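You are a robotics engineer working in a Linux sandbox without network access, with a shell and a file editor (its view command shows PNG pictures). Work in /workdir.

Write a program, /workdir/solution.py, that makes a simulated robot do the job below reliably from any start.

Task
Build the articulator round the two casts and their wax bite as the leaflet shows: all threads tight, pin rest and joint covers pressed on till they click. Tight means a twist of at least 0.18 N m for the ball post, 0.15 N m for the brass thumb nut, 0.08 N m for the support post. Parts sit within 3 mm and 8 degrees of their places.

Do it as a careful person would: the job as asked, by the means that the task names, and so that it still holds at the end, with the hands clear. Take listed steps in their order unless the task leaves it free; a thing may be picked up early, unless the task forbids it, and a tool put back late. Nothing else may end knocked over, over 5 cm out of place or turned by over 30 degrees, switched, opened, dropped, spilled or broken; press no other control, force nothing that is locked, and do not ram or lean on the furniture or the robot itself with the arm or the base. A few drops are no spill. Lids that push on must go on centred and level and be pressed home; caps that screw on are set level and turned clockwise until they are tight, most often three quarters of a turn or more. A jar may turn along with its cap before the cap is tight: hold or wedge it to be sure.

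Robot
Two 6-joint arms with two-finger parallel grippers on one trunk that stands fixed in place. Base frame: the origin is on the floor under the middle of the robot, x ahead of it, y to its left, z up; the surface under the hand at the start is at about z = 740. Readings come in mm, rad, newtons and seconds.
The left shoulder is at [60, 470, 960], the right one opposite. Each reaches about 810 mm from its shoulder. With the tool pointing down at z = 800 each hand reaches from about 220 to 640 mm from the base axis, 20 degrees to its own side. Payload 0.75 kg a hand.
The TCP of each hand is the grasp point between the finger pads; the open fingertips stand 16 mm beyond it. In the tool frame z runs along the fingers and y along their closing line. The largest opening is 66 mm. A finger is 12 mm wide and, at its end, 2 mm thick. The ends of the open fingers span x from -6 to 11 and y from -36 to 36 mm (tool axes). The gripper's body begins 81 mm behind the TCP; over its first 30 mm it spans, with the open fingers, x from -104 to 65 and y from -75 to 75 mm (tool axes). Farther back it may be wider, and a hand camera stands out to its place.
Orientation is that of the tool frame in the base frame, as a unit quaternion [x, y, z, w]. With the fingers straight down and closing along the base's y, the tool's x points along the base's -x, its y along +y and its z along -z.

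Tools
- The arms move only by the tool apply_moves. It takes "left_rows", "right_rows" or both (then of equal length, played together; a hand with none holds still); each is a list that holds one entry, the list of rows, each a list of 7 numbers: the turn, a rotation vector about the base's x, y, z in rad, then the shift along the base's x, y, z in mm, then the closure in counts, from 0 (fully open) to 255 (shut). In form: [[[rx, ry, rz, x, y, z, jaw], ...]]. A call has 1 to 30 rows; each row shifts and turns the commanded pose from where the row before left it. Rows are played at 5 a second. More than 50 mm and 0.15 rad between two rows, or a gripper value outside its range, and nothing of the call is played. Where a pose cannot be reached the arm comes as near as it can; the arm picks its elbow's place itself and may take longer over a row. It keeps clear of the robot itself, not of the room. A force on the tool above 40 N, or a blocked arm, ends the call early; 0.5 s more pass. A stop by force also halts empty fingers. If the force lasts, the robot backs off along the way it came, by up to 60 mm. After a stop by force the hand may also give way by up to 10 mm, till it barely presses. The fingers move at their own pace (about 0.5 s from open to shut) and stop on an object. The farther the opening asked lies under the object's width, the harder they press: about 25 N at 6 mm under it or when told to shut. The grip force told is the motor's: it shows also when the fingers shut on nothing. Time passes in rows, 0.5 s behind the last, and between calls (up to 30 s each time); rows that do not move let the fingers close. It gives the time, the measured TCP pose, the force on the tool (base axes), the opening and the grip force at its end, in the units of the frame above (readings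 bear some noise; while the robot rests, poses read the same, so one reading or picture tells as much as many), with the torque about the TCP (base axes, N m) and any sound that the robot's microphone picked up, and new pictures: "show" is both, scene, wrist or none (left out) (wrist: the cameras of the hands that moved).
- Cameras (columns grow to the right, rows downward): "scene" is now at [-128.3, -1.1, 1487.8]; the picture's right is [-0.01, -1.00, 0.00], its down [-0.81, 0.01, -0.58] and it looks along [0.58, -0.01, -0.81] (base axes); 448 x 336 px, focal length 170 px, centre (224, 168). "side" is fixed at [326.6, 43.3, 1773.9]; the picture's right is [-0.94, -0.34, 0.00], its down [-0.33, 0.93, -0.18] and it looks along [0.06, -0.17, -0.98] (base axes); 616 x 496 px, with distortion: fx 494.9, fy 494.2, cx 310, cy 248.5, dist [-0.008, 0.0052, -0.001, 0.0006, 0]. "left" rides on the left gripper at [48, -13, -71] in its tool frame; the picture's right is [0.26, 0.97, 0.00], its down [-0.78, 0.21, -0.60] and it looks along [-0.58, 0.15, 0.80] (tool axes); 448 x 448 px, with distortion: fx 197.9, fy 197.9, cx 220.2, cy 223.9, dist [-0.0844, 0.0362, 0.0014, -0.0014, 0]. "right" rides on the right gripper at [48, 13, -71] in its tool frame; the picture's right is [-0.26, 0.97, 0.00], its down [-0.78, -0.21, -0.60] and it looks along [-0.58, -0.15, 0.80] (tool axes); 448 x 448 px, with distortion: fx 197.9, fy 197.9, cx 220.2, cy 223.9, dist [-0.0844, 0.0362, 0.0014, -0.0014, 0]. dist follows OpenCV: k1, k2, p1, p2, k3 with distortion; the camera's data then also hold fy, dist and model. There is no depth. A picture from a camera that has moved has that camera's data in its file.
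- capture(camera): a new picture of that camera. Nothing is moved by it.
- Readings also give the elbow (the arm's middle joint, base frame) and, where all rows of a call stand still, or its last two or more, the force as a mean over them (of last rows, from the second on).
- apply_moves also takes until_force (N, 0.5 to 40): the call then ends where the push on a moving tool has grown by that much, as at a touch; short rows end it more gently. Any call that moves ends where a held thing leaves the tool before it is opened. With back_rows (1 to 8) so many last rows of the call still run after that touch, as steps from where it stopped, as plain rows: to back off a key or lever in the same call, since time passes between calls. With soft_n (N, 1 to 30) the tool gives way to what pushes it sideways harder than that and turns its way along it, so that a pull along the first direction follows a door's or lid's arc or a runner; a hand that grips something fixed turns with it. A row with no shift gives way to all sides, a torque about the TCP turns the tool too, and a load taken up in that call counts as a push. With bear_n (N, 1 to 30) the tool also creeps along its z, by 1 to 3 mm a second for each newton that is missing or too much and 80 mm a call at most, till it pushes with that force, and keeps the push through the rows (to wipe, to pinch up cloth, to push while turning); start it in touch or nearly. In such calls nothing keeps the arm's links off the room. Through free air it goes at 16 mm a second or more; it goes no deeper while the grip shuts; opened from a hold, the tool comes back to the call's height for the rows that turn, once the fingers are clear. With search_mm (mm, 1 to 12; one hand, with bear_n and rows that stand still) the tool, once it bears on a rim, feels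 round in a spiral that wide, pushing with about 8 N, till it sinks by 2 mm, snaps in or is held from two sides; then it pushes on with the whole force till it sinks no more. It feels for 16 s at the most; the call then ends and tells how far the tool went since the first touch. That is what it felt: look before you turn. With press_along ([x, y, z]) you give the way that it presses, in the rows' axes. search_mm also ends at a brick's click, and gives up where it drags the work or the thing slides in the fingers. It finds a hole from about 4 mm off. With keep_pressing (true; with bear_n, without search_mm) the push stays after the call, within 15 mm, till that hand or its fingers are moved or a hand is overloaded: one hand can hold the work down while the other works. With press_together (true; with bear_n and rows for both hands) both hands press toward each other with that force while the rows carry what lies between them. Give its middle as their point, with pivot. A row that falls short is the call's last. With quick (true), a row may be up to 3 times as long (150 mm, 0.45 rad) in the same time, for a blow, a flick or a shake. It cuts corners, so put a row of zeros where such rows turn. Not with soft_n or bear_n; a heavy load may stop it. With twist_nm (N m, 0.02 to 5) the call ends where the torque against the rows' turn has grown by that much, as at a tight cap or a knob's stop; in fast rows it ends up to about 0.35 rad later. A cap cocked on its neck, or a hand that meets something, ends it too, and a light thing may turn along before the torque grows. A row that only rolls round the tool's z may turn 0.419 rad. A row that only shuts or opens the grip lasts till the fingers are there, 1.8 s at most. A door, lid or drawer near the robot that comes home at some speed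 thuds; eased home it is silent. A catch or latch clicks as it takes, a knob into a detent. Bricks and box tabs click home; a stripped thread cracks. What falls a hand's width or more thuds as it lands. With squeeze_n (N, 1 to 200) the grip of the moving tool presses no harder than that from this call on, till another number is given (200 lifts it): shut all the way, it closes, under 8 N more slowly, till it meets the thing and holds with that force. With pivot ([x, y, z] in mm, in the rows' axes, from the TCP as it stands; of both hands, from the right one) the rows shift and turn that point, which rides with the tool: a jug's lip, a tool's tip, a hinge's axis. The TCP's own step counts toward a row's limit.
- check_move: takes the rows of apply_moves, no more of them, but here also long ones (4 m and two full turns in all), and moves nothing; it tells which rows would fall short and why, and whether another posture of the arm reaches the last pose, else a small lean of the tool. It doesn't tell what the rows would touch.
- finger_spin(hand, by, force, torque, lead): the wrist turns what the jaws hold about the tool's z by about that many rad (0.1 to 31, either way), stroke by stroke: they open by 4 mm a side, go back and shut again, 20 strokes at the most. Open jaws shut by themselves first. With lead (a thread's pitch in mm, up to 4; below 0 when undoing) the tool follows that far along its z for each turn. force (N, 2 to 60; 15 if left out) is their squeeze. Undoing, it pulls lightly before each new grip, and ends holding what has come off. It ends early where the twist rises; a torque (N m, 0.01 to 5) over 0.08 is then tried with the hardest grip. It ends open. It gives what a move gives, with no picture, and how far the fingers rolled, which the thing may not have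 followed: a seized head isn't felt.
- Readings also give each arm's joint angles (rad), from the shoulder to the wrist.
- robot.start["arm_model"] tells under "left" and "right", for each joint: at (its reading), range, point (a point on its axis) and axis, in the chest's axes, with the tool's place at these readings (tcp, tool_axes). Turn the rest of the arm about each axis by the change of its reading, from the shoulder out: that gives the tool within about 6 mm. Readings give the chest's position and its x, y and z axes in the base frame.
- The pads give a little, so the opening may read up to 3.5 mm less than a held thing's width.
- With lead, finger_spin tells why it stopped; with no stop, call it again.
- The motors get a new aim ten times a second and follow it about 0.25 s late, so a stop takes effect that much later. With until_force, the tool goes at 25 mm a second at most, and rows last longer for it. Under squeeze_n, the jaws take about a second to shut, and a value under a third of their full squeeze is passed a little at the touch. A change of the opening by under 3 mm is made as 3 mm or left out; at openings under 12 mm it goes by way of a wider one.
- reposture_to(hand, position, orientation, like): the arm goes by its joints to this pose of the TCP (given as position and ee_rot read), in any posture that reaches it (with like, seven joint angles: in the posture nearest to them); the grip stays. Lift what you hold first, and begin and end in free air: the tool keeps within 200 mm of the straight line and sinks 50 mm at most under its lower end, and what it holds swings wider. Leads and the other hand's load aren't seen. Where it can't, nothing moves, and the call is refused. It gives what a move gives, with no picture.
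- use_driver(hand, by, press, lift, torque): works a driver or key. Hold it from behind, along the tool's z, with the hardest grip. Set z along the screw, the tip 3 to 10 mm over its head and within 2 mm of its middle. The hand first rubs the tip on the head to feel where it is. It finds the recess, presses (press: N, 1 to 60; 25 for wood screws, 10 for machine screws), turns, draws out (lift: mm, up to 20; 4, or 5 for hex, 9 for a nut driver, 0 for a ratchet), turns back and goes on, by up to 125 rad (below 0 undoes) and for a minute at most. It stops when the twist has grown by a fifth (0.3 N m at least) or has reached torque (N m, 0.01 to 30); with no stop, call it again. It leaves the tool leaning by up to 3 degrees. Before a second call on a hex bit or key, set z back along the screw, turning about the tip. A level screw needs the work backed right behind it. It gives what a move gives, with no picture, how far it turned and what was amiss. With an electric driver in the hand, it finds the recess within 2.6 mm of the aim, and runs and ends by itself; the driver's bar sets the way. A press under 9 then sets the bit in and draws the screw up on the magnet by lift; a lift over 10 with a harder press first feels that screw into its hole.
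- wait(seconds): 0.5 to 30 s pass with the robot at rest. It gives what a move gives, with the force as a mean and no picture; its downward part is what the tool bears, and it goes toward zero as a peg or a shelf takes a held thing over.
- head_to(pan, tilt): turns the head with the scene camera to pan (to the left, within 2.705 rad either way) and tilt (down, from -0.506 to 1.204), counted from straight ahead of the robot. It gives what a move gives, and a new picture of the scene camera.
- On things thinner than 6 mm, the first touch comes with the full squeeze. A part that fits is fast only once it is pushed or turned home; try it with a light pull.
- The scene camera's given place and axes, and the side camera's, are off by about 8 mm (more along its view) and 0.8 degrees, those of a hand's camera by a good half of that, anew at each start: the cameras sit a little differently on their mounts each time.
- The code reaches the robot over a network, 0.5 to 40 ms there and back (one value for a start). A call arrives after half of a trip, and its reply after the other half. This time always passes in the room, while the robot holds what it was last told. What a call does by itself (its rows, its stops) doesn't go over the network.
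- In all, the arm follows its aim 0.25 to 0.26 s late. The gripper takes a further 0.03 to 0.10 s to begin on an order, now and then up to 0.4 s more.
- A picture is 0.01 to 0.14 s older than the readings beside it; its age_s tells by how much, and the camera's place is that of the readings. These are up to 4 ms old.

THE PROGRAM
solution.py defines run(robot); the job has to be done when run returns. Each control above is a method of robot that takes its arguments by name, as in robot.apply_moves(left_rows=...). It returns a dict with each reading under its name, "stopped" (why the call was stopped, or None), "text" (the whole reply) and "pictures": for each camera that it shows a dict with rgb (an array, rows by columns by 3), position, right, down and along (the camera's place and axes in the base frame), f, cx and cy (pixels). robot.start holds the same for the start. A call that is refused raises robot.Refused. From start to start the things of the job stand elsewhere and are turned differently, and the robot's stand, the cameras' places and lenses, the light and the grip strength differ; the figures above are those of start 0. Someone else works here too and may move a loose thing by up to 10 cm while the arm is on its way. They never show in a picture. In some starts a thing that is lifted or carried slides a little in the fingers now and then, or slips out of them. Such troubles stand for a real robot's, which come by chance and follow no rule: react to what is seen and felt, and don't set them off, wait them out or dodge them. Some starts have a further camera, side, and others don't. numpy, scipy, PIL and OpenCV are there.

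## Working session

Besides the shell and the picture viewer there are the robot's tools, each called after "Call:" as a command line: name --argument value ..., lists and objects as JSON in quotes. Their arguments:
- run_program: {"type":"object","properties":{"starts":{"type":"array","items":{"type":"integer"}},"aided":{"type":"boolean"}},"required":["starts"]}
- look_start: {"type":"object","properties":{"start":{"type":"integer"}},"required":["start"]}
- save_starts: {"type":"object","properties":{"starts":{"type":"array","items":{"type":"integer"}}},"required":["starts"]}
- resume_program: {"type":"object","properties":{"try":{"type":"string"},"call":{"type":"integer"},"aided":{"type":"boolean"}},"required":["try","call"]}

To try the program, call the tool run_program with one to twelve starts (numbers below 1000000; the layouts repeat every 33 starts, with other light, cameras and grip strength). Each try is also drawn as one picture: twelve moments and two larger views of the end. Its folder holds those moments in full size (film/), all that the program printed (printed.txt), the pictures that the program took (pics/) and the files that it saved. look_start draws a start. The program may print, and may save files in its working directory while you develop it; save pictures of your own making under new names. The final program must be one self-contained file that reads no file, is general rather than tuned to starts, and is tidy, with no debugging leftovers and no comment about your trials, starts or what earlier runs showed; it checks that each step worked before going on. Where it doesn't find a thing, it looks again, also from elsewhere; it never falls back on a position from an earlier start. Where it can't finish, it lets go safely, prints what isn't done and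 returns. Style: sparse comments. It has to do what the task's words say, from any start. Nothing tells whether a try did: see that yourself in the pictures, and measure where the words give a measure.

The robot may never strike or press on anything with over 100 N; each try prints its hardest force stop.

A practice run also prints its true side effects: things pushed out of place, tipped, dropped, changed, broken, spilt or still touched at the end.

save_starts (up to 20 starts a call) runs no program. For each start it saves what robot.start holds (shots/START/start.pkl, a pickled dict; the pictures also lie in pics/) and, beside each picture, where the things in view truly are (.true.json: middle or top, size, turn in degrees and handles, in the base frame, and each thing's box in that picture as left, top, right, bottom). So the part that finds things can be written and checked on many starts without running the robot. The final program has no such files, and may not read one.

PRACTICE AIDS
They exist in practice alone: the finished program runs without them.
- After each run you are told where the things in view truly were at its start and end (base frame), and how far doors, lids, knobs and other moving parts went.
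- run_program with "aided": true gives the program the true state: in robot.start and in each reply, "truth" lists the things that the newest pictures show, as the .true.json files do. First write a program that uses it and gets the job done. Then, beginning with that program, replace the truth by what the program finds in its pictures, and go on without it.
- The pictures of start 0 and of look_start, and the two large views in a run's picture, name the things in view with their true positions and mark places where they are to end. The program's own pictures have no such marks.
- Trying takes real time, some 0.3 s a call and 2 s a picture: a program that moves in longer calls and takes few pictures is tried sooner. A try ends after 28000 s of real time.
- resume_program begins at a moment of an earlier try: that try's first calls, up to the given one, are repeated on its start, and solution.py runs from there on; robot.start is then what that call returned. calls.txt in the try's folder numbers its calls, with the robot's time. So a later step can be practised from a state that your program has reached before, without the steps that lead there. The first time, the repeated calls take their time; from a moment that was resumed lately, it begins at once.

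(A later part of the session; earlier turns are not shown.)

```bash
cd /workdir; cat src/a_geometry.py src/b_solids.py src/c_parts.py src/d_picture.py
```

```text
"""Builds the dental articulator with two soft arms, guided by edge models fitted to the wrist pictures.

Lengths are in mm, angles in rad, poses are 4 x 4 matrices. A part's frame has its origin under
its middle, z up and y toward the articulator's back.
"""
from collections import Counter, namedtuple
from contextlib import suppress
from functools import cached_property
from itertools import product
from operator import itemgetter

import cv2
import numpy as np
from scipy.ndimage import map_coordinates
from scipy.spatial import cKDTree
from scipy.spatial.transform import Rotation

DEG = np.pi / 180
X, Y, Z = np.eye(3)


def rot(vector):
    return cv2.Rodrigues(np.asarray(vector, float))[0]


def rotvec(R):
    return Rotation.from_matrix(R).as_rotvec()


def pose(R=None, p=None):
    T = np.eye(4)
    if R is not None:
        T[:3, :3] = R
    if p is not None:
        T[:3, 3] = p
    return T


def shift(x=0.0, y=0.0, z=0.0):
    return pose(p=(x, y, z))


def turn(axis, angle):
    return pose(rot(axis * angle))


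def inv(T):
    return pose(T[:3, :3].T, -T[:3, :3].T @ T[:3, 3])


def carry(T, points):
    return np.asarray(points, float) @ T[:3, :3].T + T[:3, 3]


def between(A, B):
    """Shift and turn, in the outer axes, that take pose A to pose B."""
    return np.r_[B[:3, 3] - A[:3, 3], rotvec(B[:3, :3] @ A[:3, :3].T)]


def moved(T, step):
    return pose(rot(step[3:]) @ T[:3, :3], T[:3, 3] + step[:3])


def yaw_of(T):
    return np.arctan2(T[1, 0] - T[0, 1], T[0, 0] + T[1, 1])


def tilt_of(T):
    return np.arccos(np.clip(abs(T[2, 2]), 0, 1))


def wrap(angle, period=2 * np.pi):
    return (angle + period / 2) % period - period / 2


def unit(v):
    return v / (np.linalg.norm(v, axis=-1, keepdims=True) + 1e-12)


def skew(v):
    return np.array([[0, -v[2], v[1]], [v[2], 0, -v[0]], [-v[1], v[0], 0]])


# ---------------------------------------------------------------- arm kinematics

SHOULDER = {'left': np.array([60., 470, 960]), 'right': np.array([60., -470, 960])}
UPPER_LINK, FOREARM, HAND = np.array([59.55, 0, 300]), 300.0, 199.8
JOINT_MIN = np.array([-2.0, -1.6, 0.66, -2.0, 0.25, -2.8])
JOINT_MAX = np.array([2.0, 1.17, 2.9, 2.0, 2.1, 2.8])


def chain(side, q):
    """Tool pose at joint angles q, and its Jacobian."""
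    R, p, points, axes = np.eye(3), SHOULDER[side], [], []
    links = (0 * X, UPPER_LINK, FOREARM * X, 0 * X, 0 * X, HAND * X)
    for axis, angle, link in zip((Z, Y, Y, X, Y, X), q - [0, 0, np.pi / 2, 0, 0, 0], links):
        points.append(p)
        axes.append(R @ axis)
        R = R @ rot(axis * angle)
        p = p + R @ link
    axes = np.array(axes)
    return pose(R @ rot(Y * np.pi / 2), p), np.vstack([np.cross(axes, p - np.array(points)).T, axes.T])


def joints_for(side, T):
    """Elbow-up joint angles for tool pose T, or None where the arm is too short."""
    w = T[:3, 3] - T[:3, 2] * HAND - SHOULDER[side]
    upper, crank = np.linalg.norm(UPPER_LINK), np.arctan2(UPPER_LINK[0], UPPER_LINK[2])
    cos = (w @ w - upper ** 2 - FOREARM ** 2) / (2 * upper * FOREARM)
    if abs(cos) > 1:
        return None
    bend, pan = np.arccos(cos), np.arctan2(w[1], w[0])
    lift = np.arctan2(np.hypot(*w[:2]), w[2]) - np.arctan2(FOREARM * np.sin(bend), upper + FOREARM * cos)
    M = (rot(Z * pan) @ rot(Y * (lift + bend - np.pi / 2))).T @ T[:3, :3] @ rot(-Y * np.pi / 2)
    return np.array([pan, lift - crank, bend + crank, np.arctan2(M[1, 0], -M[2, 0]),
                     np.arccos(np.clip(M[0, 0], -1, 1)), np.arctan2(M[0, 1], M[0, 2])])


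# ---------------------------------------------------------------- part models

class Solid:
    """Convex solid between two level outlines with matching, counter-clockwise corners."""

    def __init__(self, colour, low, z0, z1, high=None, edges='tsb'):
        low = np.asarray(low, float)
        high = low if high is None else np.asarray(high, float)
        n = len(low)
        a, b = np.c_[low, np.full(n, z0)], np.c_[high, np.full(n, z1)]
        a2, b2 = np.roll(a, -1, 0), np.roll(b, -1, 0)
        side = unit(np.cross(a2 - a + b2 - b, b - a + b2 - a2))
        before, up = np.roll(side, 1, 0), np.tile(Z, (n, 1))
        self.colour = colour
        self.corners = np.vstack([a, b])
        self.normals = np.vstack([side, Z, -Z])
        self.offsets = (self.corners @ self.normals.T).max(0)
        self.centre = (self.corners.min(0) + self.corners.max(0)) / 2
        self.radius = np.linalg.norm(self.corners - self.centre, axis=1).max()
        groups = {'t': (b, b2, side, up), 's': (a, b, side, before), 'b': (a, a2, side, -up)}
        self.edges = np.concatenate([np.zeros((0, 4, 3))] + [np.stack(groups[k], 1) for k in edges])


class Shape:
    def __init__(self, *pieces, fillet=0.0):
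        self.fillet = fillet
        self.solids = [s for piece in pieces for s in (piece if isinstance(piece, list) else [piece])]
        self.edges = np.concatenate([s.edges for s in self.solids])
        self.corners = np.vstack([s.corners for s in self.solids])
        self.low, self.high = self.corners.min(0), self.corners.max(0)
        self.height = self.high[2]

    def distance(self, points):
        """Roughly the least distance of any of the points from the shape."""
        return min((points @ s.normals.T - s.offsets).max(1).min(initial=np.inf) for s in self.solids)

    @cached_property
    def cloud(self):
        """Points all over the sides and tops."""
        points = []
        for solid in self.solids:
            low, high = np.split(solid.corners, 2)
            rings = [low + (high - low) * t for t in np.linspace(0, 1, int((high - low)[0, 2] / 6) + 2)]
            rings += [high + (high.mean(0) - high) * t for t in (0.25, 0.5, 0.75)]
            for ring in rings:
                for a, b in zip(ring, np.roll(ring, -1, 0)):
                    points.append(np.linspace(a, b, int(np.linalg.norm(b - a) / 4) + 1, endpoint=False))
        points = np.vstack(points)
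        return points[np.unique(np.rint(points / 3.5), axis=0, return_index=True)[1]]


def circle(r, x=0.0, y=0.0, n=None):
    n = n or (20 if r < 7 else 32 if r < 18 else 48)
    a = np.arange(n) * 2 * np.pi / n
    return np.c_[np.cos(a), np.sin(a)] * r * (1 + 3.3 / n ** 2) + (x, y)


def rectangle(w, d, x=0.0, y=0.0):
    return np.array([(1, -1), (1, 1), (-1, 1), (-1, -1)]) * (w / 2, d / 2) + (x, y)


def mirrored(half):
    half = np.asarray(half, float)
    return np.vstack([half, (half * (-1, 1))[half[:, 0] > 1e-6][::-1]])


def turned(colour, profile, x=0.0, y=0.0, edges='tsb'):
    """Solids of revolution for a profile of (radius, z) points."""
    n = len(circle(max(r for r, _ in profile)))
    return [Solid(colour, circle(r0, x, y, n), z0, z1, circle(r1, x, y, n), edges)
            for (r0, z0), (r1, z1) in zip(profile, profile[1:]) if z1 > z0]


def hole(r, z, x=0.0, y=0.0, colour='hole'):
    return Solid(colour, circle(r, x, y), z - 0.1, z + 0.05, edges='t')


def key(colour, z, edges=''):
    return [Solid(colour, rectangle(24.2, 10.4), z, z + 3, edges=edges),
            Solid(colour, rectangle(24.2, 10.4), z + 3, z + 5, rectangle(21, 7), edges)]


def arch(colour, inner, outer, z0, z1, back=20.5, edges='tsb', a=22.9, b=38.6, end=1.56):
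    """A band along the dental arch, between two offsets from its middle line."""
    t = np.linspace(-end, end, 19)
    middle = np.c_[a * np.sin(t), back + b * np.cos(end) - b * np.cos(t)]
    out = unit(np.c_[b * np.sin(t), -a * np.cos(t)])
    near, far = middle + inner * out, middle + outer * out
    return [Solid(colour, [near[i], far[i], far[i + 1], near[i + 1]], z0, z1, edges=edges) for i in range(18)]


# Log colour relative to the bench top, and its spread.
PALETTE = {
    'table': ((-0.05, 0, 0), (0.25, 0.025, 0.03)),
    'blue': ((-0.9, -0.53, 0.55), (0.3, 0.1, 0.08)),
    'sky': ((-0.15, -0.27, 0.21), (0.25, 0.05, 0.04)),
    'green': ((-0.5, -0.77, -0.33), (0.3, 0.14, 0.08)),
    'red': ((-0.6, 0.96, 0.04), (0.3, 0.13, 0.07)),
    'orange': ((-0.4, 0.48, -0.47), (0.3, 0.07, 0.12)),
    'pink': ((-0.35, 0.52, 0.29), (0.3, 0.1, 0.06)),
    'yellow': ((-0.35, 0.07, -0.44), (0.3, 0.04, 0.08)),
    'brass': ((-0.65, 0.23, -0.82), (0.4, 0.08, 0.2)),
    'white': ((0.15, -0.05, 0.1), (0.22, 0.02, 0.02)),
    'black': ((-1.3, -0.04, 0.11), (0.3, 0.06, 0.07)),
    'hole': ((-1.7, -0.15, 0.2), (0.4, 0.25, 0.3)),
    'gap': ((-1.2, -0.15, 0.2), (0.5, 0.3, 0.3)),
    'steel': ((-0.25, -0.04, 0.09), (0.4, 0.06, 0.08)),
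    'mirror': ((-0.3, -0.02, 0.1), (0.5, 0.2, 0.15)),
    'hand': ((-1.5, -0.04, 0.1), (0.4, 0.06, 0.08)),
}
COLOUR_INDEX = {name: i for i, name in enumerate(PALETTE)}
COLOURS, COLOUR_SPREADS = np.array(list(PALETTE.values())).transpose(1, 0, 2)


def finger(sign):
    """One finger with a small margin, in the tool frame of shut jaws."""
    def section(x0, x1, y0, y1):
        return rectangle(x1 - x0, y1 - y0, (x0 + x1) / 2, sign * (y0 + y1) / 2)

    return Shape(Solid('hand', section(-21, 20, 4.3, 25), -36, 16.7, section(-1.8, 9.3, -0.5, 3), ''),
                 Solid('hand', section(-26.5, 28, 5.5, 36), -48, -36, section(-21, 22, 4.3, 36), ''),
                 Solid('hand', section(-28, 28, 5.5, 37), -81, -48, section(-26.5, 28, 5.5, 36), ''))


FINGERS = {sign: finger(sign) for sign in (-1, 1)}
PAD, FINGERTIPS = np.array([3.4, 0, 11]), np.array([3.7, 0, 16])
PALM = Shape(Solid('hand', rectangle(62, 150, -4), -111, -81, edges=''),
             Solid('hand', rectangle(74, 46, -67), -130, -81, edges=''),
             Solid('hand', rectangle(46, 76, 49), -111, -58, edges=''),
             Solid('hand', rectangle(90, 90), -245, -111, edges=''))

DECK, ROD_X, ROD_Y, NOSE_Y = 14.4, 55.3, 65.0, -63.0


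def base_shape():
    a = np.linspace(0, 1.4, 6)
    nose = np.c_[8.45 + 14.2 * np.sin(a), -70.8 - 14.2 * np.cos(a)]
    rod = [(3.8, DECK), (3.8, 105), (3, 108)]
    return Shape(Solid('blue', rectangle(144, 31.5, 0, ROD_Y), 3.3, DECK),
                 Solid('blue', mirrored([*nose, (34.2, -12.5), (34.2, 55)]), 3.3, DECK),
                 Solid('blue', rectangle(20, 140), 0, 3.1, edges=''), key('mirror', DECK, 'tsb'),
                 turned('mirror', [(5, DECK), (5, 22.6)], 0, NOSE_Y, 't'),
                 *[turned('steel', rod, x, ROD_Y, 'ts') for x in (-ROD_X, ROD_X)])


def arm_shape():
    rings = [turned('mirror', [(8.7, 9.9), (8.7, 15.8)], x, ROD_Y, 't') + [hole(6, 15.8, x, ROD_Y)]
             for x in (-ROD_X, ROD_X)]
    return Shape(Solid('blue', rectangle(140, 27.5, 0, 64.9), 0, 9.9),
                 Solid('blue', rectangle(27.7, 132.4, 0, -10.2), 0, 9.9),
                 Solid('gap', rectangle(13.9, 13.9), 9.8, 9.95, edges='t'),
                 turned('blue', [(9.6, 9.9), (9.6, 21.8)], 0, NOSE_Y), hole(4.4, 21.8, 0, NOSE_Y),
                 turned('mirror', [(3.2, 9.9), (3.2, 19.3)], 0, ROD_Y, 'ts'), *rings, fillet=0.45)


def cast_outline():
    a = np.linspace(0, np.pi / 2, 15)
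    return mirrored([*np.c_[29.05 * np.sin(a), 8.6 - 33.8 * np.cos(a)], (29, 19.9), (22, 26.8)])


def ball_shape():
    a = np.linspace(-0.9, 1.45, 7)
    return Shape(turned('brass', [(12.6, 0), (12.6, 12.7), (8.8, 12.7), (8.8, 23.1)]),
                 turned('mirror', list(zip(6 * np.cos(a), 30 + 6 * np.sin(a))), edges=''), fillet=0.2)


SCREWED, CAPS, CASTS = ('ball', 'support', 'nut'), ('rest', 'cover'), ('plaster', 'lower', 'upper')
ROUND = (*SCREWED, *CAPS, 'pillar', 'pin')
HOLDERS = {'pillar': Shape(Solid('steel', rectangle(54, 40), 0, 6), turned('steel', [(4, 6), (4, 26)])),
           'pin': Shape(Solid('steel', rectangle(44, 44), 0, 46))}
SHAPES = {
    'base': base_shape(),
    'rest': Shape(turned('orange', [(17, 0), (17, 16.2)]), fillet=0.75),
    'pillar': Shape(turned('steel', [(10, 0), (10, 70)]), hole(4.4, 70)),
    'bar': Shape(Solid('blue', rectangle(140, 23.8), 0, 12), hole(4.7, 12, -ROD_X), hole(4.7, 12, ROD_X)),
    'ball': ball_shape(),
    'green': Shape(turned('green', [(28, 0), (28, 10)]), key('green', 10)),
    'plaster': Shape(Solid('white', cast_outline(), 0, 17), key('white', 17)),
    'lower': Shape(Solid('yellow', cast_outline(), 0, 11.7), arch('yellow', -4, 4.5, 11.7, 23.5, 22, '')),
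    'wax': Shape(arch('pink', -9.6, -6.9, 0, 11), arch('pink', 4.5, 6.8, 0, 11), arch('pink', -8, 6, 4, 7, edges='')),
    'upper': Shape(Solid('sky', cast_outline(), 12.4, 24), key('sky', 24), arch('sky', -4, 4.5, 0, 12.4, 22, '')),
    'red': Shape(turned('red', [(28, 0), (28, 9.7)]), Solid('mirror', rectangle(12, 12), 9.7, 16, edges=''),
                 Solid('mirror', rectangle(12, 12), 16, 18.5, rectangle(8, 8), ''),
                 turned('mirror', [(3.9, 18.5), (3.9, 32)])),
    'arm': arm_shape(),
    'support': Shape(turned('steel', [(9, 0), (9, 22), (4.9, 25), (4.9, 36)]), turned('black', [(5.7, 36), (5.7, 40.3)])),
    'nut': Shape(turned('brass', [(14.6, 0), (14.6, 13.9)]), hole(4.5, 13.9, colour='mirror')),
    'pin': Shape(turned('steel', [(1, 0), (4, 15), (4, 110.8)]), turned('red', [(8, 110.8), (8, 131)]), fillet=0.3),
    'cover': Shape(turned('black', [(12.8, 0), (12.8, 17)]), fillet=1.1),
}


# ---------------------------------------------------------------- pictures and their edges

def log_colour(rgb):
    """Log brightness, red over green and blue over green."""
    L = np.log(np.maximum(rgb, 0) + 8.0)
    return np.stack([np.log(np.maximum(rgb, 0).mean(-1) + 8.0), L[..., 0] - L[..., 1], L[..., 2] - L[..., 1]], -1)


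class Picture:
    def __init__(self, data):
        self.rgb = np.asarray(data['rgb'], np.float32)
        self.focal = np.array([data['f'], data.get('fy', data['f'])], float)
        self.centre = np.array([data['cx'], data['cy']], float)
        self.dist = np.array(data.get('dist', np.zeros(5)), float)
        self.size = np.array(self.rgb.shape[1::-1])
        self.soft = log_colour(cv2.GaussianBlur(self.rgb, (0, 0), 0.9)).astype(np.float32)

    def project(self, points):
        depth = np.maximum(points[..., 2], 1e-3)
        x, y = np.clip(points[..., 0] / depth, -2.5, 2.5), np.clip(points[..., 1] / depth, -2.5, 2.5)
        k1, k2, p1, p2, k3 = self.dist
        r = x * x + y * y
        bent = np.stack([x * k + 2 * p1 * x * y + p2 * (r + 2 * x * x),
                         y * k + p1 * (r + 2 * y * y) + 2 * p2 * x * y], -1)
        return np.where(points[..., 2:] > 5, bent * self.focal + self.centre, -1e3)

    def rays(self, pixels):
        flat = ((np.asarray(pixels, float) - self.centre) / self.focal).reshape(-1, 1, 2)
        if not len(flat):
            return np.zeros((0, 3))
        xy = cv2.undistortPointsIter(flat, np.eye(3), self.dist, None, None, (3, 15, 1e-8))[:, 0]
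        return np.c_[xy, np.ones(len(xy))]

    def inside(self, pixels, margin=4):
        return ((pixels > margin) & (pixels < self.size - 1 - margin)).all(-1)

    def sample(self, pixels, image=None):
        image = self.rgb if image is None else image
        at = [pixels[..., 1], pixels[..., 0]]
        if image.ndim == 2:
            return map_coordinates(image, at, order=1, mode='nearest')
        return np.stack([map_coordinates(image[..., c], at, order=1, mode='nearest') for c in range(3)], -1)

    def profiles(self, pixels, normals, steps):
        """Colours along each normal, averaged a little along the edge."""
        line = pixels[:, None] + normals[:, None] * steps[None, :, None]
        along = normals[:, None, ::-1] * (1, -1)
        return sum(self.sample(line + k * along) for k in (-1, 0, 1)) / 3


GRAZING = 0.3  # Seen more flatly than this, the glossy blue paint mirrors the bench.


def cast(scene, rays):
    """For rays from the camera through (shape, pose in the camera) pairs: depth, colour, normal, owner."""
    n = len(rays)
    depth, colour = np.full(n, np.inf), np.full(n, COLOUR_INDEX['table'])
    normal, owner = np.zeros((n, 3)), np.full(n, -1)
    length = np.linalg.norm(rays, axis=1)
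    for number, (shape, T) in enumerate(scene):
        eye, local = inv(T)[:3, 3], rays @ T[:3, :3]

        def passing(chosen, centre, radius):
            to = centre - eye
            ahead = np.maximum(local[chosen] @ to / length[chosen], 0)
            return chosen[to @ to - ahead ** 2 < radius ** 2]

        near = passing(np.arange(n), (shape.low + shape.high) / 2, np.linalg.norm(shape.high - shape.low) / 2)
        for solid in shape.solids if len(near) else ():
            i = passing(near, solid.centre, solid.radius)
            if not len(i):
                continue
            slope = local[i] @ solid.normals.T
            slope[slope == 0] = 1e-12
            t = (solid.offsets - solid.normals @ eye) / slope
            entries = np.where(slope < 0, t, -np.inf)
            enter, leave = entries.max(1), np.where(slope > 0, t, np.inf).min(1)
            hit = (enter < leave) & (enter > 0) & (enter < depth[i])
            i = i[hit]
            depth[i], colour[i], owner[i] = enter[hit], COLOUR_INDEX[solid.colour], number
            normal[i] = solid.normals[entries[hit].argmax(1)] @ T[:3, :3].T
            if solid.colour == 'blue':
                colour[i[-(normal[i] * rays[i]).sum(1) < GRAZING * length[i]]] = COLOUR_INDEX['table']
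    return depth, colour, normal, owner


def edge_points(picture, shape, T, spacing=3.0):
    """Points along the outlines and creases of a shape: edge number and the share along that edge."""
    a, b, n1, n2 = shape.edges.transpose(1, 0, 2)
    eye = inv(T)[:3, 3] - a
    front1, front2 = (n1 * eye).sum(1) > 0, (n2 * eye).sum(1) > 0
    drawn = np.flatnonzero((front1 != front2) | (front1 & ((n1 * n2).sum(1) < 0.8)))
    ends = [carry(T, p[drawn]) for p in (a, b)]
    ends = [p[:, :2] / np.maximum(p[:, 2:], 15) * picture.focal for p in ends]
    lengths = np.minimum(np.linalg.norm(ends[1] - ends[0], axis=1), 500)
    total = np.cumsum(lengths)
    if not len(total):
        return drawn, total
    at = np.arange(spacing / 2, total[-1], spacing)
    k = np.searchsorted(total, at)
    return drawn[k], 1 - (total[k] - at) / lengths[k]


def rounding(sight, tangent, n1, n2):
    """How far a sharp edge appears shifted when it is rounded with a radius of one."""
    cos = (n1 * n2).sum(1, keepdims=True)
    across = unit(np.cross(sight, tangent))
    across *= np.sign((across * (n1 + n2)).sum(1, keepdims=True))
    crease = ((sight * n1).sum(1, keepdims=True) > 0) & ((sight * n2).sum(1, keepdims=True) > 0)
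    return (cos < 0.8) * (np.where(crease, unit(n1 + n2), across) - (n1 + n2) / (1 + cos))


class Edges:
    """The visible edge points of the chosen members of a scene, with the colours on both sides."""

    def __init__(self, picture, scene, chosen):
        parts = []
        for number in chosen:
            shape, T = scene[number]
            edge, share = edge_points(picture, shape, T)
            a, b, n1, n2 = shape.edges[edge].transpose(1, 0, 2)
            local = a + (b - a) * share[:, None]
            inset = rounding(inv(T)[:3, 3] - local, unit(b - a), n1, n2) * shape.fillet
            parts.append((np.full(len(edge), number), edge, share, inset @ T[:3, :3].T, carry(T, local),
                          unit(b - a) @ T[:3, :3].T, (n1 + n2) @ T[:3, :3].T))
        self.picture = picture
        self.owner, self.edge, self.share, self.inset, self.point, self.tangent, outward = map(
            np.concatenate, zip(*parts))
        self.pixel = picture.project(self.point)
        along = unit(picture.project(self.point + 0.01 * self.tangent) - self.pixel)
        self.normal = along[:, ::-1] * (1, -1)
        outward = picture.project(self.point + 0.01 * outward) - self.pixel
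        self.normal *= np.where((outward * self.normal).sum(1) < 0, -1, 1)[:, None]
        self.keep(picture.inside(self.pixel))
        self.keep(cast(scene, self.point / self.point[:, 2:])[0] > self.point[:, 2] - 0.4)
        probes = self.pixel[None] + np.array([-2.2, -0.4, 0.4, 2.2])[:, None, None] * self.normal
        depth, colour, normal, _ = (v.reshape(4, len(self.owner), *v.shape[1:])
                                    for v in cast(scene, picture.rays(probes)))
        self.inner, self.outer = colour[1], colour[2]
        clean = (colour[0] == colour[1]) & (colour[2] == colour[3]) & (colour != COLOUR_INDEX['hand']).all(0)
        bend = (normal[:-1] * normal[1:]).sum(-1)
        step = np.abs(np.minimum(depth[1], 1e4) - np.minimum(depth[2], 1e4)) > 5
        crease = ((bend[1] < 0.8) | step) & (bend[0] > 0.8) & (bend[2] > 0.8)
        expected = COLOURS[self.inner] - COLOURS[self.outer]
        weights = expected / (COLOUR_SPREADS[self.inner] ** 2 + COLOUR_SPREADS[self.outer] ** 2)
        contrast = (weights * expected).sum(1)
        self.known, self.weights = contrast > 4, weights / np.maximum(contrast, 1e-6)[:, None]
        self.point += self.inset
        self.pixel = picture.project(self.point)
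        self.keep(clean & ((self.inner != self.outer) | crease & (self.inner != COLOUR_INDEX['table'])))

    def keep(self, chosen):
        for name, value in vars(self).items():
            if isinstance(value, np.ndarray):
                setattr(self, name, value[chosen])

    def responses(self, reach):
        """How well a step at each half pixel along the normal matches the colours expected there."""
        steps = np.arange(-reach - 4, reach + 4.01, 0.5)
        profile = self.picture.profiles(self.pixel, self.normal, steps)
        L = log_colour(profile)
        change = (L[:, 3:-13] + L[:, 5:-11] - L[:, 11:-5] - L[:, 13:-3]) / 2
        shade = np.abs(L[:, 6:-10, 0] - L[:, 10:-6, 0]) / 0.2
        return profile, steps, np.where(self.known[:, None], (change * self.weights[:, None]).sum(-1), shade)

    def search(self, shifts):
        """How well the edges match the picture when they are moved by each of these whole pixels."""
        chosen = np.unique(np.linspace(0, len(self.owner) - 1, 120).astype(int))
        known, soft = self.known[chosen], self.picture.soft
        sides = []
        for side in (-1.8, 1.8):
            at = np.rint(self.pixel[chosen] + side * self.normal[chosen]).astype(int)[:, None] + shifts
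            at = np.clip(at, 0, self.picture.size - 1)
            sides.append(soft[at[..., 1], at[..., 0]])
        change = sides[0] - sides[1]
        match = np.where(known[:, None], (change * self.weights[chosen, None]).sum(-1), np.abs(change[..., 0]) / 0.4)
        return np.average(np.clip(np.minimum(match, 2.6 - match), 0, 1), 0, np.where(known, 1, 0.3))

    def measure(self, reach):
        """Finds each edge within its reach in pixels: sets `found` and `seen`, the plane through it."""
        reach = np.broadcast_to(reach, self.owner.shape)
        profile, steps, response = self.responses(int(np.ceil(reach.max(initial=1))) + 1)
        offsets = steps[8:-8]
        peak = np.zeros(response.shape, bool)
        peak[:, 1:-1] = (response[:, 1:-1] >= response[:, :-2]) & (response[:, 1:-1] > response[:, 2:])
        away = np.abs(offsets) / (reach[:, None] + 0.5)
        score = np.where(peak & (away <= 1) & (response > 0.3), np.minimum(response, 1) * (1 - 0.6 * away ** 2), 0)
        best, rows = score.argmax(1), np.arange(len(score))
        self.found = score[rows, best] > 0
        self.strength = np.minimum(response[rows, best], 1)
        self.offset = refine_steps(profile, steps, best + 8, self.known)
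        self.seen = self.picture.rays(self.pixel + self.normal * self.offset[:, None])
        plane = np.cross(self.seen, self.tangent)
        plane /= np.linalg.norm(plane[:, :2], axis=1, keepdims=True) + 1e-9
        self.plane = plane * np.sign((plane[:, :2] * self.normal).sum(1))[:, None] * self.picture.focal[0]


def refine_steps(profile, steps, index, by_hue):
    """Sub-pixel place of a colour step, blind to shading on either side where the hues differ."""
    rows = np.arange(len(profile))
    inner, outer = profile[rows, index - 4], profile[rows, index + 4]
    shading = 0.15 * by_hue[:, None, None]
    spread = 9 * np.eye(3) + shading ** 2 * (inner[:, :, None] * inner[:, None] + outer[:, :, None] * outer[:, None])
    weights = np.linalg.solve(spread, (outer - inner)[:, :, None])
    rise = np.maximum(np.diff((profile @ weights)[..., 0], axis=1), 0)
    middles, place = (steps[1:] + steps[:-1]) / 2, steps[index]
    for _ in range(4):
        w = rise * np.exp(-0.5 * ((middles - place[:, None]) / 1.3) ** 2) + 1e-12
        place = (w * middles).sum(1) / w.sum(1)
    return np.clip(place, steps[index] - 1.5, steps[index] + 1.5)


def finger_outline(width):
    """Points on the fingers' outlines as the wrist camera sees them, their tangents and outward ways."""
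    lines = [((5.8, 0, 16), (0.1, 0, 16), (0, 1, 3), Z),
             ((-0.99, -0.06, 16), (-24.87, 6.54, -50), (0.04, 0.95, 24), -X),
             ((8.56, 2.4, 16), (18.97, 24.05, -35), (0.04, 0.75, 20), X + Z),
             ((24.1, 20, -41.83), (24.1, 30, -41.83), (0, 1, 6), X + Z)]
    found = []
    for mirror in np.array([[1, 1, 1], [1, -1, 1]]):
        for a, b, span, outward in lines:
            along = np.subtract(b, a)
            found += [np.array([a + along * t + Y * width / 2, unit(along), outward]) * mirror
                      for t in np.linspace(*span)]
    return np.array(found).transpose(1, 0, 2)


def fit_mount(nominal, views):
    """The camera's place on the hand, from the fingers' outlines in (picture, opening) pairs."""
    def projected(step, picture, width):
        T = inv(nominal @ pose(rot(step[3:]), step[:3]))
        points, tangents, outward = finger_outline(width)
        pixel, ahead, out = (picture.project(carry(T, points + 0.01 * v)) for v in (0, tangents, outward))
        normal = unit(ahead - pixel)[:, ::-1] * (1, -1)
        return pixel, normal * np.sign((normal * (out - pixel)).sum(1))[:, None]

    greys = [picture.rgb.mean(2) / np.percentile(picture.rgb.mean(2), 65) for picture, _ in views]
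    grid = np.mgrid[-9:9.1:1.5, -9:9.1:1.5, -18:18.1:2].reshape(3, -1).T
    scores = 0
    for (picture, width), grey in zip(views, greys):
        blurred, normal = cv2.GaussianBlur(np.minimum(grey, 0.6), (0, 0), 2), projected(np.zeros(6), picture, width)[1]
        pixel = picture.project(carry(inv(nominal), finger_outline(width)[0]) - grid[:, None])
        rise = picture.sample(pixel + 3 * normal, blurred) - picture.sample(pixel - 3 * normal, blurred)
        scores = scores + (rise * picture.inside(pixel, 0)).sum(1)
    step, prior = np.r_[grid[scores.argmax()], 0, 0, 0], np.diag(np.repeat([4, 0.006], 3) ** -2.0)
    for reach in (5, 4, 3, 2, 2, 2):
        A, b = prior.copy(), -prior @ step
        for (picture, width), grey in zip(views, greys):
            pixel, normal = projected(step, picture, width)
            steps = np.arange(-reach - 3, reach + 3.01, 0.5)
            profile = picture.profiles(pixel, normal, steps)
            shade = profile.mean(2) * grey.mean() / picture.rgb.mean()
            rise = (shade[:, 8:-4] - shade[:, 4:-8]) * (shade[:, 4:-8] < 0.55)
            offset = refine_steps(profile, steps, rise.argmax(1) + 6, np.zeros(len(pixel)))
            J = np.array([((projected(step + e, picture, width)[0] - pixel) * normal).sum(1)
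                          for e in np.eye(6) * 1e-4]).T / 1e-4
            weight = (rise.max(1) > 0.12) * picture.inside(pixel) / (0.06 + (offset / reach) ** 2)
            A, b = A + J.T @ (J * weight[:, None]), b + J.T @ (weight * offset)
        step = step + np.linalg.solve(A, b)
    return nominal @ pose(rot(step[3:]), step[:3])
```

```bash
cd /workdir; cat src/e_arm.py src/f_belief.py
```

```text
# ---------------------------------------------------------------- one arm

NOMINAL_MOUNT = {'left': pose(rot([-0.5438, -0.4187, 1.2641]), [48.3, -12.8, -70.2]),
                 'right': pose(rot([-0.4483, -0.5821, 1.7594]), [48.3, 12.8, -70.2])}
OPEN = 66.0
STIFFNESS = 1000 * np.array([43, 215, 235, 10, 45, 10])
USUAL_LAG = np.array([[-2, 8, -6, -2, -2, -2], [2, 38, 16, 2, 5, 2]]) / 1000
LOCAL_SPREAD = np.r_[0.7, 0.7, 0.7, np.full(3, 0.2 * DEG)]


class Trouble(Exception):
    """A step did not work out."""


class Blocked(Trouble):
    """A move was stopped on its way."""


def downward(yaw=0.0, lean=0.0):
    return rot(Z * yaw) @ rot(Y * (np.pi - lean))


def lever(point):
    """Turns a shift and a turn about a point into the same motion about the origin."""
    M = np.eye(6)
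    M[:3, 3:] = skew(point)
    return M


def both_axes(R):
    return np.kron(np.eye(2), R)


def gravity_loads(q):
    fore = q[1] + q[2] - np.pi / 2
    hand = np.cos(fore) * np.cos(q[4]) - np.sin(fore) * np.sin(q[4]) * np.cos(q[3])
    return np.array([0, np.sin(q[1] + 0.2) + 0.6 * np.cos(fore), np.cos(fore) + 0.3 * hand, 0, hand, 0])


class Arm:
    """Tracks where the tool truly is, and leads each soft joint by its friction lag.

    `error` holds joint offsets, a shift of the stand, a shift of the tool, the joints' flex under
    gravity and a local remainder that fades as the arm moves on.
    """
    OFFSETS, STAND, TOOL, FLEX, LOCAL = slice(0, 6), slice(6, 9), slice(9, 12), slice(12, 15), slice(15, 21)
    SIZE = 21

    def __init__(self, side, reply):
        self.side, self.error, self.slot = side, np.zeros(self.SIZE), None
        self.mount = NOMINAL_MOUNT[side]
        self.command, self.jaw, self.held, self.held_width = None, 0, None, 0
        self.lag, self.heading = USUAL_LAG, np.zeros(6, int)
        self.read(reply)

    def read(self, reply):
        side = self.side
        self.reading = pose(Rotation.from_quat(reply[side + '_ee_rot']).as_matrix(), reply[side + '_position'])
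        told = np.array(reply[side + '_joint angles'])[[0, 1, 3, 4, 5, 6]]
        self.q = told * ([-1, 1, 1, -1, 1, -1] if side == 'left' else 1)
        T, J = chain(side, self.q)
        weight = np.diag([1, 1, 1, 200, 200, 200]) ** 2
        self.q += np.linalg.solve(J.T @ weight @ J + 400 * np.eye(6), J.T @ weight @ between(T, self.reading))
        self.width, self.force = reply[side + '_gripper_width'], np.array(reply[side + '_ft_force'])

    def joint_error(self, q):
        flex = np.zeros(6)
        flex[[1, 2, 4]] = self.error[self.FLEX]
        return self.error[self.OFFSETS] + flex * (gravity_loads(q) - [0, 1.1, 0.9, 0, 0, 0])

    def pose_at(self, q):
        T = chain(self.side, q + self.joint_error(q))[0]
        return moved(pose(p=self.error[self.STAND]) @ T @ pose(p=self.error[self.TOOL]), self.error[self.LOCAL])

    def joints_at(self, T):
        """Joint readings at which the tool truly has pose T, or None."""
        T = pose(p=-self.error[self.STAND]) @ moved(T, -self.error[self.LOCAL]) @ pose(p=-self.error[self.TOOL])
        q = joints_for(self.side, T)
        return None if q is None else q - self.joint_error(q - self.joint_error(q))

    @property
    def pose(self):
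        return self.pose_at(self.q)

    def correct(self, step):
        self.error += step

    def twist(self, size):
        """How the tool moves with each entry of the belief."""
        T, J = chain(self.side, self.q + self.joint_error(self.q))
        flex = (J * (gravity_loads(self.q) - [0, 1.1, 0.9, 0, 0, 0]))[:, [1, 2, 4]]
        G = np.zeros((6, size))
        G[:, self.slot] = lever(self.pose[:3, 3]) @ np.c_[J, np.eye(6, 3), both_axes(T[:3, :3])[:, :3], flex, np.eye(6)]
        return G

    def prior(self):
        spread = np.diag(np.r_[0.013, 0.007, 0.008, 0.05, 0.04, 0.05, [2.5] * 3, [0.7] * 3, [0.005] * 3, LOCAL_SPREAD])
        spread[self.STAND, self.OFFSETS] = -chain(self.side, self.q)[1][:3] @ spread[self.OFFSETS, self.OFFSETS]
        return spread @ spread.T

    def lead(self, q, heading):
        """The joint aim that brings each joint to q when it arrives from the given side."""
        return q - self.lag[1 * heading, np.arange(6)] * self.lag_scale(q)

    def give(self, q, force):
        """How far the joints yield when the tool presses down with this force."""
        return -force * chain(self.side, q)[1][2] / STIFFNESS

    @staticmethod
    def lag_scale(q):
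        return np.r_[1, 0.3 + 0.5 * max(gravity_loads(q)[1], 0.3), 1, 1, 1, 1]

    def rows_for(self, path, jaw, force=0.0):
        """Rows that take the commanded pose through a path of joint readings, pressing down with a force."""
        rows, last = [], self.q
        for q in path:
            self.heading = np.where(np.abs(q - last) > 0.002, q < last, self.heading)
            aim, last = self.lead(q, self.heading), np.where(np.abs(q - last) > 0.002, q, last)
            rows += self.rows_to(chain(self.side, aim + self.give(q, force))[0], jaw)
        return rows

    def rows_to(self, T, jaw):
        step = between(self.command, T)
        n = int(max(np.linalg.norm(step[:3]) / 49, np.linalg.norm(step[3:]) / 0.147)) + 1
        self.command = T
        return [[*map(float, step[3:] / n), *map(float, step[:3] / n), jaw]] * n

    def learn_lag(self, goal):
        """Learns from a miss. An unlikely lag means that the commanded pose is no longer the one believed."""
        miss = np.clip((self.q - goal) / self.lag_scale(goal), -0.02, 0.02)
        lag = self.lag + miss * np.where(self.heading == [[0], [1]], 0.55, 0.2)
        middle, half = lag.mean(0), np.maximum(np.diff(lag, axis=0)[0] / 2, 0)
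        self.lag = np.array([middle - half, middle + half])
        if np.abs(middle - USUAL_LAG.mean(0)).max() > 0.024:
            self.lag, self.command = USUAL_LAG, None


# ---------------------------------------------------------------- what is where

TABLE = 740.0
BENCH, LEAFLET_X = np.array([[250, -720], [770, 480]]), 655
BENCH_GRID = np.mgrid[BENCH[0, 0]:BENCH[1, 0]:10, BENCH[0, 1]:BENCH[1, 1] + 60:10].transpose(1, 2, 0)


def cells(points):
    """Where points lie in the bench grid, as an index."""
    return tuple(np.rint((points[..., :2] - BENCH[0]) / 10).astype(int).clip(0, np.array(BENCH_GRID.shape[:2]) - 1).T)


def spread(lateral=0.0, height=0.0, tilt=0.0, spin=0.0):
    """Standard deviations of a pose, from mm and degrees."""
    return np.array([lateral, lateral, height, tilt * DEG, tilt * DEG, spin * DEG])


class Bench:
    pose = np.eye(4)

    @staticmethod
    def twist(size):
        return np.zeros((6, size))


class Body:
    """A part, placed in the frame of what carries it: the bench, a hand or the base."""

    def __init__(self, kind, local):
        self.kind, self.shape, self.local, self.home = kind, SHAPES[kind], local, local
        self.parent, self.slot, self.fit, self.weight = Bench, None, None, 0
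        self.lost = self.fallen = False
        self.least_fit = 0.3 if kind in ('pillar', 'support', 'pin') else 0.45  # Steel mirrors the bench.

    @property
    def pose(self):
        return self.parent.pose @ self.local

    def correct(self, step):
        self.local = moved(self.local, step)

    def twist(self, size):
        G = self.parent.twist(size)
        G[:, self.slot] += lever(self.pose[:3, 3]) @ both_axes(self.parent.pose[:3, :3])
        return G


class Belief:
    """One Kalman filter over the arms' errors and the poses of all parts."""

    def __init__(self, arms):
        self.arms, self.bodies, self.P, self.holders = arms, [], np.zeros((0, 0)), []
        self.bench, self.elusive = np.zeros(BENCH_GRID.shape[:2], bool), set()
        for arm in arms:
            self.grow(arm, arm.prior())

    def grow(self, member, covariance):
        n = len(self.P)
        self.P = np.pad(self.P, (0, len(covariance)))
        member.slot = np.arange(n, len(self.P))
        self.P[n:, n:] = covariance

    def add(self, body, sigma):
        self.grow(body, np.diag(sigma ** 2))
        self.bodies.append(body)

    def remove(self, body):
        self.bodies.remove(body)
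        self.P = np.delete(np.delete(self.P, body.slot, 0), body.slot, 1)
        for other in self.bodies:
            other.slot = other.slot - 6 * (other.slot[0] > body.slot[0])

    def replace(self, body, newer):
        """The body takes over the pose and the certainty of a newer sighting of it."""
        body.slot, newer.slot = newer.slot, body.slot
        body.parent, body.local, body.fit, body.lost = newer.parent, newer.local, newer.fit, False
        self.remove(newer)

    def state(self):
        return [arm.error.copy() for arm in self.arms], [body.local for body in self.bodies], self.P.copy()

    def restore(self, state):
        for arm, error in zip(self.arms, state[0]):
            arm.error = error.copy()
        for body, local in zip(self.bodies, state[1]):
            body.local = local
        self.P = state[2].copy()

    def correct(self, step):
        for member in self.arms + self.bodies:
            member.correct(step[member.slot])

    def loosen(self, body, sigma):
        self.P[body.slot, body.slot] += sigma ** 2

    def loosen_together(self, shares):
        """Allows for motions that several bodies make as one: for each body, a column for each motion."""
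        G = np.zeros((len(self.P), 6))
        for body, share in shares.items():
            G[body.slot, :share.shape[1]] = share
        self.P += G @ G.T

    def swing(self, body, degrees, axis=Y):
        """Allows for a held part's swinging about the finger pads."""
        self.loosen_together({body: np.r_[np.cross(axis, body.local[:3, 3] - PAD), axis][:, None] * degrees * DEG})

    def reset(self, body, parent, local, sigma):
        body.parent, body.local = parent, local
        self.P[body.slot], self.P[:, body.slot] = 0, 0
        self.loosen(body, sigma)

    def relative(self, body, other, axes=None):
        """How the body moves against the other with each entry, about its origin, in the other's axes."""
        G = body.twist(len(self.P)) - other.twist(len(self.P))
        return both_axes((other.pose if axes is None else axes)[:3, :3].T) @ lever(-body.pose[:3, 3]) @ G

    def hand_over(self, body, parent, sigma):
        F = np.eye(len(self.P))
        F[body.slot] = self.relative(body, parent)
        body.local, body.parent = inv(parent.pose) @ body.pose, parent
        self.P = F @ self.P @ F.T
        self.loosen(body, sigma)

    def fade(self, arm, before):
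        """Lets an arm's local error go stale by the way it has come since joint angles `before`."""
        keep = np.exp(-np.linalg.norm((arm.q - before) * [1, 1, 1, 1, 1, 0.5]) / 0.6 - 0.01)
        local = arm.slot[arm.LOCAL]
        arm.error[arm.LOCAL] *= keep
        self.P[local] *= keep
        self.P[:, local] *= keep
        self.P[local, local] += (1 - keep ** 2) * LOCAL_SPREAD ** 2

    def update(self, H, miss, sigma):
        gain = self.P @ H.T @ np.linalg.inv(H @ self.P @ H.T + np.diag(np.square(sigma)))
        self.correct(gain @ miss)
        self.P -= gain @ H @ self.P
        self.P = (self.P + self.P.T) / 2

    def expect(self, body, other, local, sigma):
        """Takes it as known that the body has about this pose in the other's frame."""
        self.update(self.relative(body, other), between(inv(other.pose) @ body.pose, local), sigma)


class View:
    """One wrist picture, to which the belief is fitted."""
    FLOOR = np.diag(spread(0.08, 0.15, 0.15, 0.1) ** 2)

    def __init__(self, belief, arm, picture):
        self.belief, self.arm, self.picture = belief, arm, picture

    @property
    def camera(self):
        return self.arm.pose @ self.arm.mount

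    def scene(self, also=()):
        """Shapes and their poses in the camera's frame: the bodies, in which lost ones are void, then the hands."""
        eye = inv(self.camera)
        lost = [body for body in self.belief.bodies if body.lost]
        scene = [(VOID if (body in lost or body.parent in lost) and body not in also else body.shape, eye @ body.pose)
                 for body in self.belief.bodies]
        for arm in self.belief.arms:
            T = eye @ arm.pose
            scene += [(FINGERS[sign], T @ shift(y=sign * arm.width / 2)) for sign in FINGERS]
            scene += [(PALM, T)] * (arm is not self.arm)
        return scene

    def edges(self, bodies):
        return Edges(self.picture, self.scene(bodies), [self.belief.bodies.index(body) for body in bodies])

    def in_sight(self, body):
        corners = carry(inv(self.camera) @ body.pose, body.shape.corners[::7])
        return (self.picture.inside(self.picture.project(corners)) & (corners[:, 2] < 480)).mean() > 0.25

    def align(self, body):
        """Pulls the belief to the best whole-pixel match of one body, where it is too vague for the edge fit."""
        camera = self.camera
        origin = carry(inv(camera), body.pose[:3, 3])
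        middle = carry(inv(camera) @ body.pose, (body.shape.low + body.shape.high) / 2)
        slope = (self.picture.project(middle + 0.01 * np.eye(3)) - self.picture.project(middle)).T / 0.01
        H = slope @ lever(origin - middle)[:3] @ self.belief.relative(body, self.arm, camera)
        S = H @ self.belief.P @ H.T + np.eye(2)
        if np.trace(S) < 7:
            return
        edges = self.edges([body])
        if len(edges.owner) < 12:
            return
        reach = int(min(3.5 * np.sqrt(np.trace(S)), 45))
        stride = 1 + (reach > 16)
        shifts = np.mgrid[-reach:reach + 1:stride, -reach:reach + 1:stride].reshape(2, -1).T
        away = ((shifts @ np.linalg.inv(S)) * shifts).sum(1)
        shifts, away = shifts[away < 16], away[away < 16]
        score = edges.search(shifts) - 0.01 * away
        if score.max() > 0.4:
            self.belief.update(H, shifts[score.argmax()], np.full(2, 1 + body.shape.high[0] / middle[2] * 5))

    def settle(self, bodies, rounds):
        """Iterated update from the bodies' edges. Sets each body's `fit`: the share of its outline found."""
        belief, total = self.belief, np.zeros(len(self.belief.P))
        P, n = belief.P, 6 * len(bodies)
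        for round_left in reversed(range(rounds)):
            camera = self.camera
            H = np.vstack([belief.relative(body, self.arm, camera) for body in bodies])
            S = H @ belief.P @ H.T
            if round_left == rounds - 1:
                vague = S
            edges = self.edges(bodies)
            member = np.array([belief.bodies.index(body) for body in bodies])[:, None] == edges.owner
            which = member.argmax(0)
            origins = carry(inv(camera), [body.pose[:3, 3] for body in bodies])

            def slopes(plane):
                g = plane / edges.point[:, 2:]
                return np.c_[g, np.cross(edges.point - origins[which], g)]

            J = slopes(np.c_[edges.normal, -(edges.normal * edges.point[:, :2]).sum(1) / edges.point[:, 2]]
                       * self.picture.focal[0])
            blocks = np.array([vague[k:k + 6, k:k + 6] for k in range(0, n, 6)])
            sigma = np.sqrt(np.maximum(np.einsum('ni,nij,nj->n', J, blocks[which], J), 0))
            reach = np.clip(2.5 * sigma + 1.2, 1.6, 7)
            edges.measure(reach)
            J, miss = slopes(edges.plane), -(edges.plane * edges.point).sum(1) / edges.point[:, 2]
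            trust = edges.found * edges.strength * np.where(edges.known, 1, 0.3) / 0.3 ** 2
            trust = trust / (1 + (member @ edges.found) / 80)[which]
            rest, done = miss, H @ total
            for scale in (reach / 2, reach / 4 + 0.2, reach / 8 + 0.35, 0.5):
                A, b = np.zeros((n, n)), np.zeros(n)
                weight = trust / (1 + (rest / scale) ** 2) ** 1.5
                for k, own in enumerate(member):
                    at = slice(6 * k, 6 * k + 6)
                    A[at, at], b[at] = self.information(J[own], miss[own], weight[own])
                inverse = np.linalg.inv(np.eye(n) + A @ S)
                pull = inverse @ (b + A @ done)
                rest = miss - (J * (S @ pull - done).reshape(-1, 6)[which]).sum(1)
            step = P @ H.T @ pull
            belief.correct(step - total)
            total, vague = step, (S - S @ inverse @ A @ S) * 4 + vague * 0.15
        P = P - P @ H.T @ inverse @ A @ H @ P
        belief.P = (P + P.T) / 2
        good = edges.found & (np.abs(rest) < 1) & (edges.strength > 0.45)
        counts = np.where(edges.known, 1, 0.3)
        for body, own in zip(bodies, member):
            body.weight = counts[own].sum()
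            body.fit = (good * counts)[own].sum() / body.weight if body.weight > 8 else None

    def information(self, J, miss, weight):
        """Normal equations of one body's edges, less what blur and model errors could explain."""
        total = weight.sum() + 0.25 ** -2
        swell = weight @ J
        A = J.T @ (J * weight[:, None]) - np.outer(swell, swell) / total
        b = J.T @ (weight * miss) - swell * (weight @ miss) / total
        soften = np.linalg.inv(np.eye(6) + A @ self.FLOOR)
        return soften @ A, soften @ b

    def spin(self, plate, span=1.0):
        """Sets the turn of a round plate from the way the straight edges on its top run."""
        if plate.kind not in BOSSES or plate.lost or plate.fallen:
            return
        length, reach, height, channel = BOSSES[plate.kind]
        turns = np.arange(-0.5, 0.5, 1 / 120) * PERIODS[plate.kind] * span
        T = inv(self.camera) @ plate.pose
        patch = np.mgrid[-length:length + 0.1:1, -reach:reach + 0.1:0.5, height:height + 1][..., 0].transpose(1, 2, 0)
        scores = 0
        for side in np.arange(0, np.pi, PERIODS[plate.kind]):
            pixels = self.picture.project(np.array([carry(T @ turn(Z, angle + side), patch) for angle in turns]))
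            profiles = self.picture.sample(pixels, self.picture.soft[..., channel]).mean(1)
            scores = scores + (np.diff(profiles, 1 + (channel == 0)) ** 2).sum(1)
        top = np.maximum(scores - 0.85 * scores.max(), 0) * (np.abs(turns - turns[scores.argmax()]) < 0.15)
        H = self.belief.relative(plate, plate.parent, plate.pose)[5:]
        self.belief.P += np.outer(H[0], H[0]) * (span / 2) ** 2 * (span == 1)
        self.belief.update(H, [top @ turns / top.sum()], [(T[2, 3] / 100) ** 2 * DEG])

    def group(self, body):
        """The body and what is mounted on it, as far as they are in sight."""
        return [other for other in self.belief.bodies if body in (other, other.parent) and self.in_sight(other)]

    @staticmethod
    def joint_fit(bodies):
        seen = [body for body in bodies if body.fit is not None]
        return np.average([body.fit for body in seen], weights=[body.weight for body in seen]) if seen else None

    def match(self, bodies, rounds):
        for body in sorted(bodies, key=lambda body: PLAINNESS.index(body.kind)):
            self.align(body)
        self.settle(bodies, rounds)

    def track(self, rounds=3):
        """Fits the belief to the picture, leaving out bodies that aren't where they are believed to be."""
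        for body in self.belief.bodies:
            body.fit = None
        bodies, start = list(filter(self.in_sight, self.belief.bodies)), self.belief.state()
        while bodies:
            self.match(bodies, rounds)
            for body in bodies:
                fit = self.joint_fit(self.group(body))
                if fit is not None and not isinstance(body.parent, Body):
                    body.lost = fit < (0.2 if body.fallen and not body.lost else body.least_fit)
            strays = [body for body in bodies if body.fit is not None and body.fit < body.least_fit]
            if not strays:
                break
            self.belief.restore(start)
            bodies = [body for body in bodies if body not in strays]

    def recover(self, body):
        """Looks for a lost body in the near surroundings, in case it was only nudged or has slid in the grip."""
        start, group, towed = self.belief.state(), self.group(body), body.kind in ('base', 'arm')
        held, enough = isinstance(body.parent, Arm), min(body.least_fit + 0.22, 0.6)
        to_beat, best = 0.36 if held else enough, start
        for size, degrees in NUDGES + SWIVELS * towed if group else ():
            body.lost, body.local = False, body.local @ shift(y=NOSE_Y) @ turn(Z, degrees * DEG) @ shift(y=-NOSE_Y)
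            self.belief.loosen(body, size * (spread(1, 0, 0, 1.2) if body.parent is Bench else spread(0.8, 1, 2, 1)))
            self.belief.swing(body, 2 * size * held)
            self.match(group, 6)
            if (fit := self.joint_fit(group) or 0) > to_beat:
                to_beat, best = fit + 0.05, self.belief.state()
            self.belief.restore(start)
            if to_beat > (0.85 if towed else enough + 0.05):
                break
        self.belief.restore(best)
        body.lost = best is start


PLAINNESS = ('green', 'red', 'rest', 'upper', 'lower', 'wax', 'base', 'bar', 'arm', 'plaster', 'nut', 'ball',
             'cover', 'pin', 'pillar', 'support')
NUDGES, SWIVELS = [(1.5, 0), (4, 0), (8, 0)], [(1.5, degrees) for degrees in (4, -4, 8, -8, 12, -12)]
VOID = Shape(hole(0.01, 0))
PERIODS = {'green': np.pi, 'red': np.pi / 2, 'bar': np.pi}
BOSSES = {'green': (10, 9, 13, 0), 'red': (4.5, 10, 11, 1)}
```

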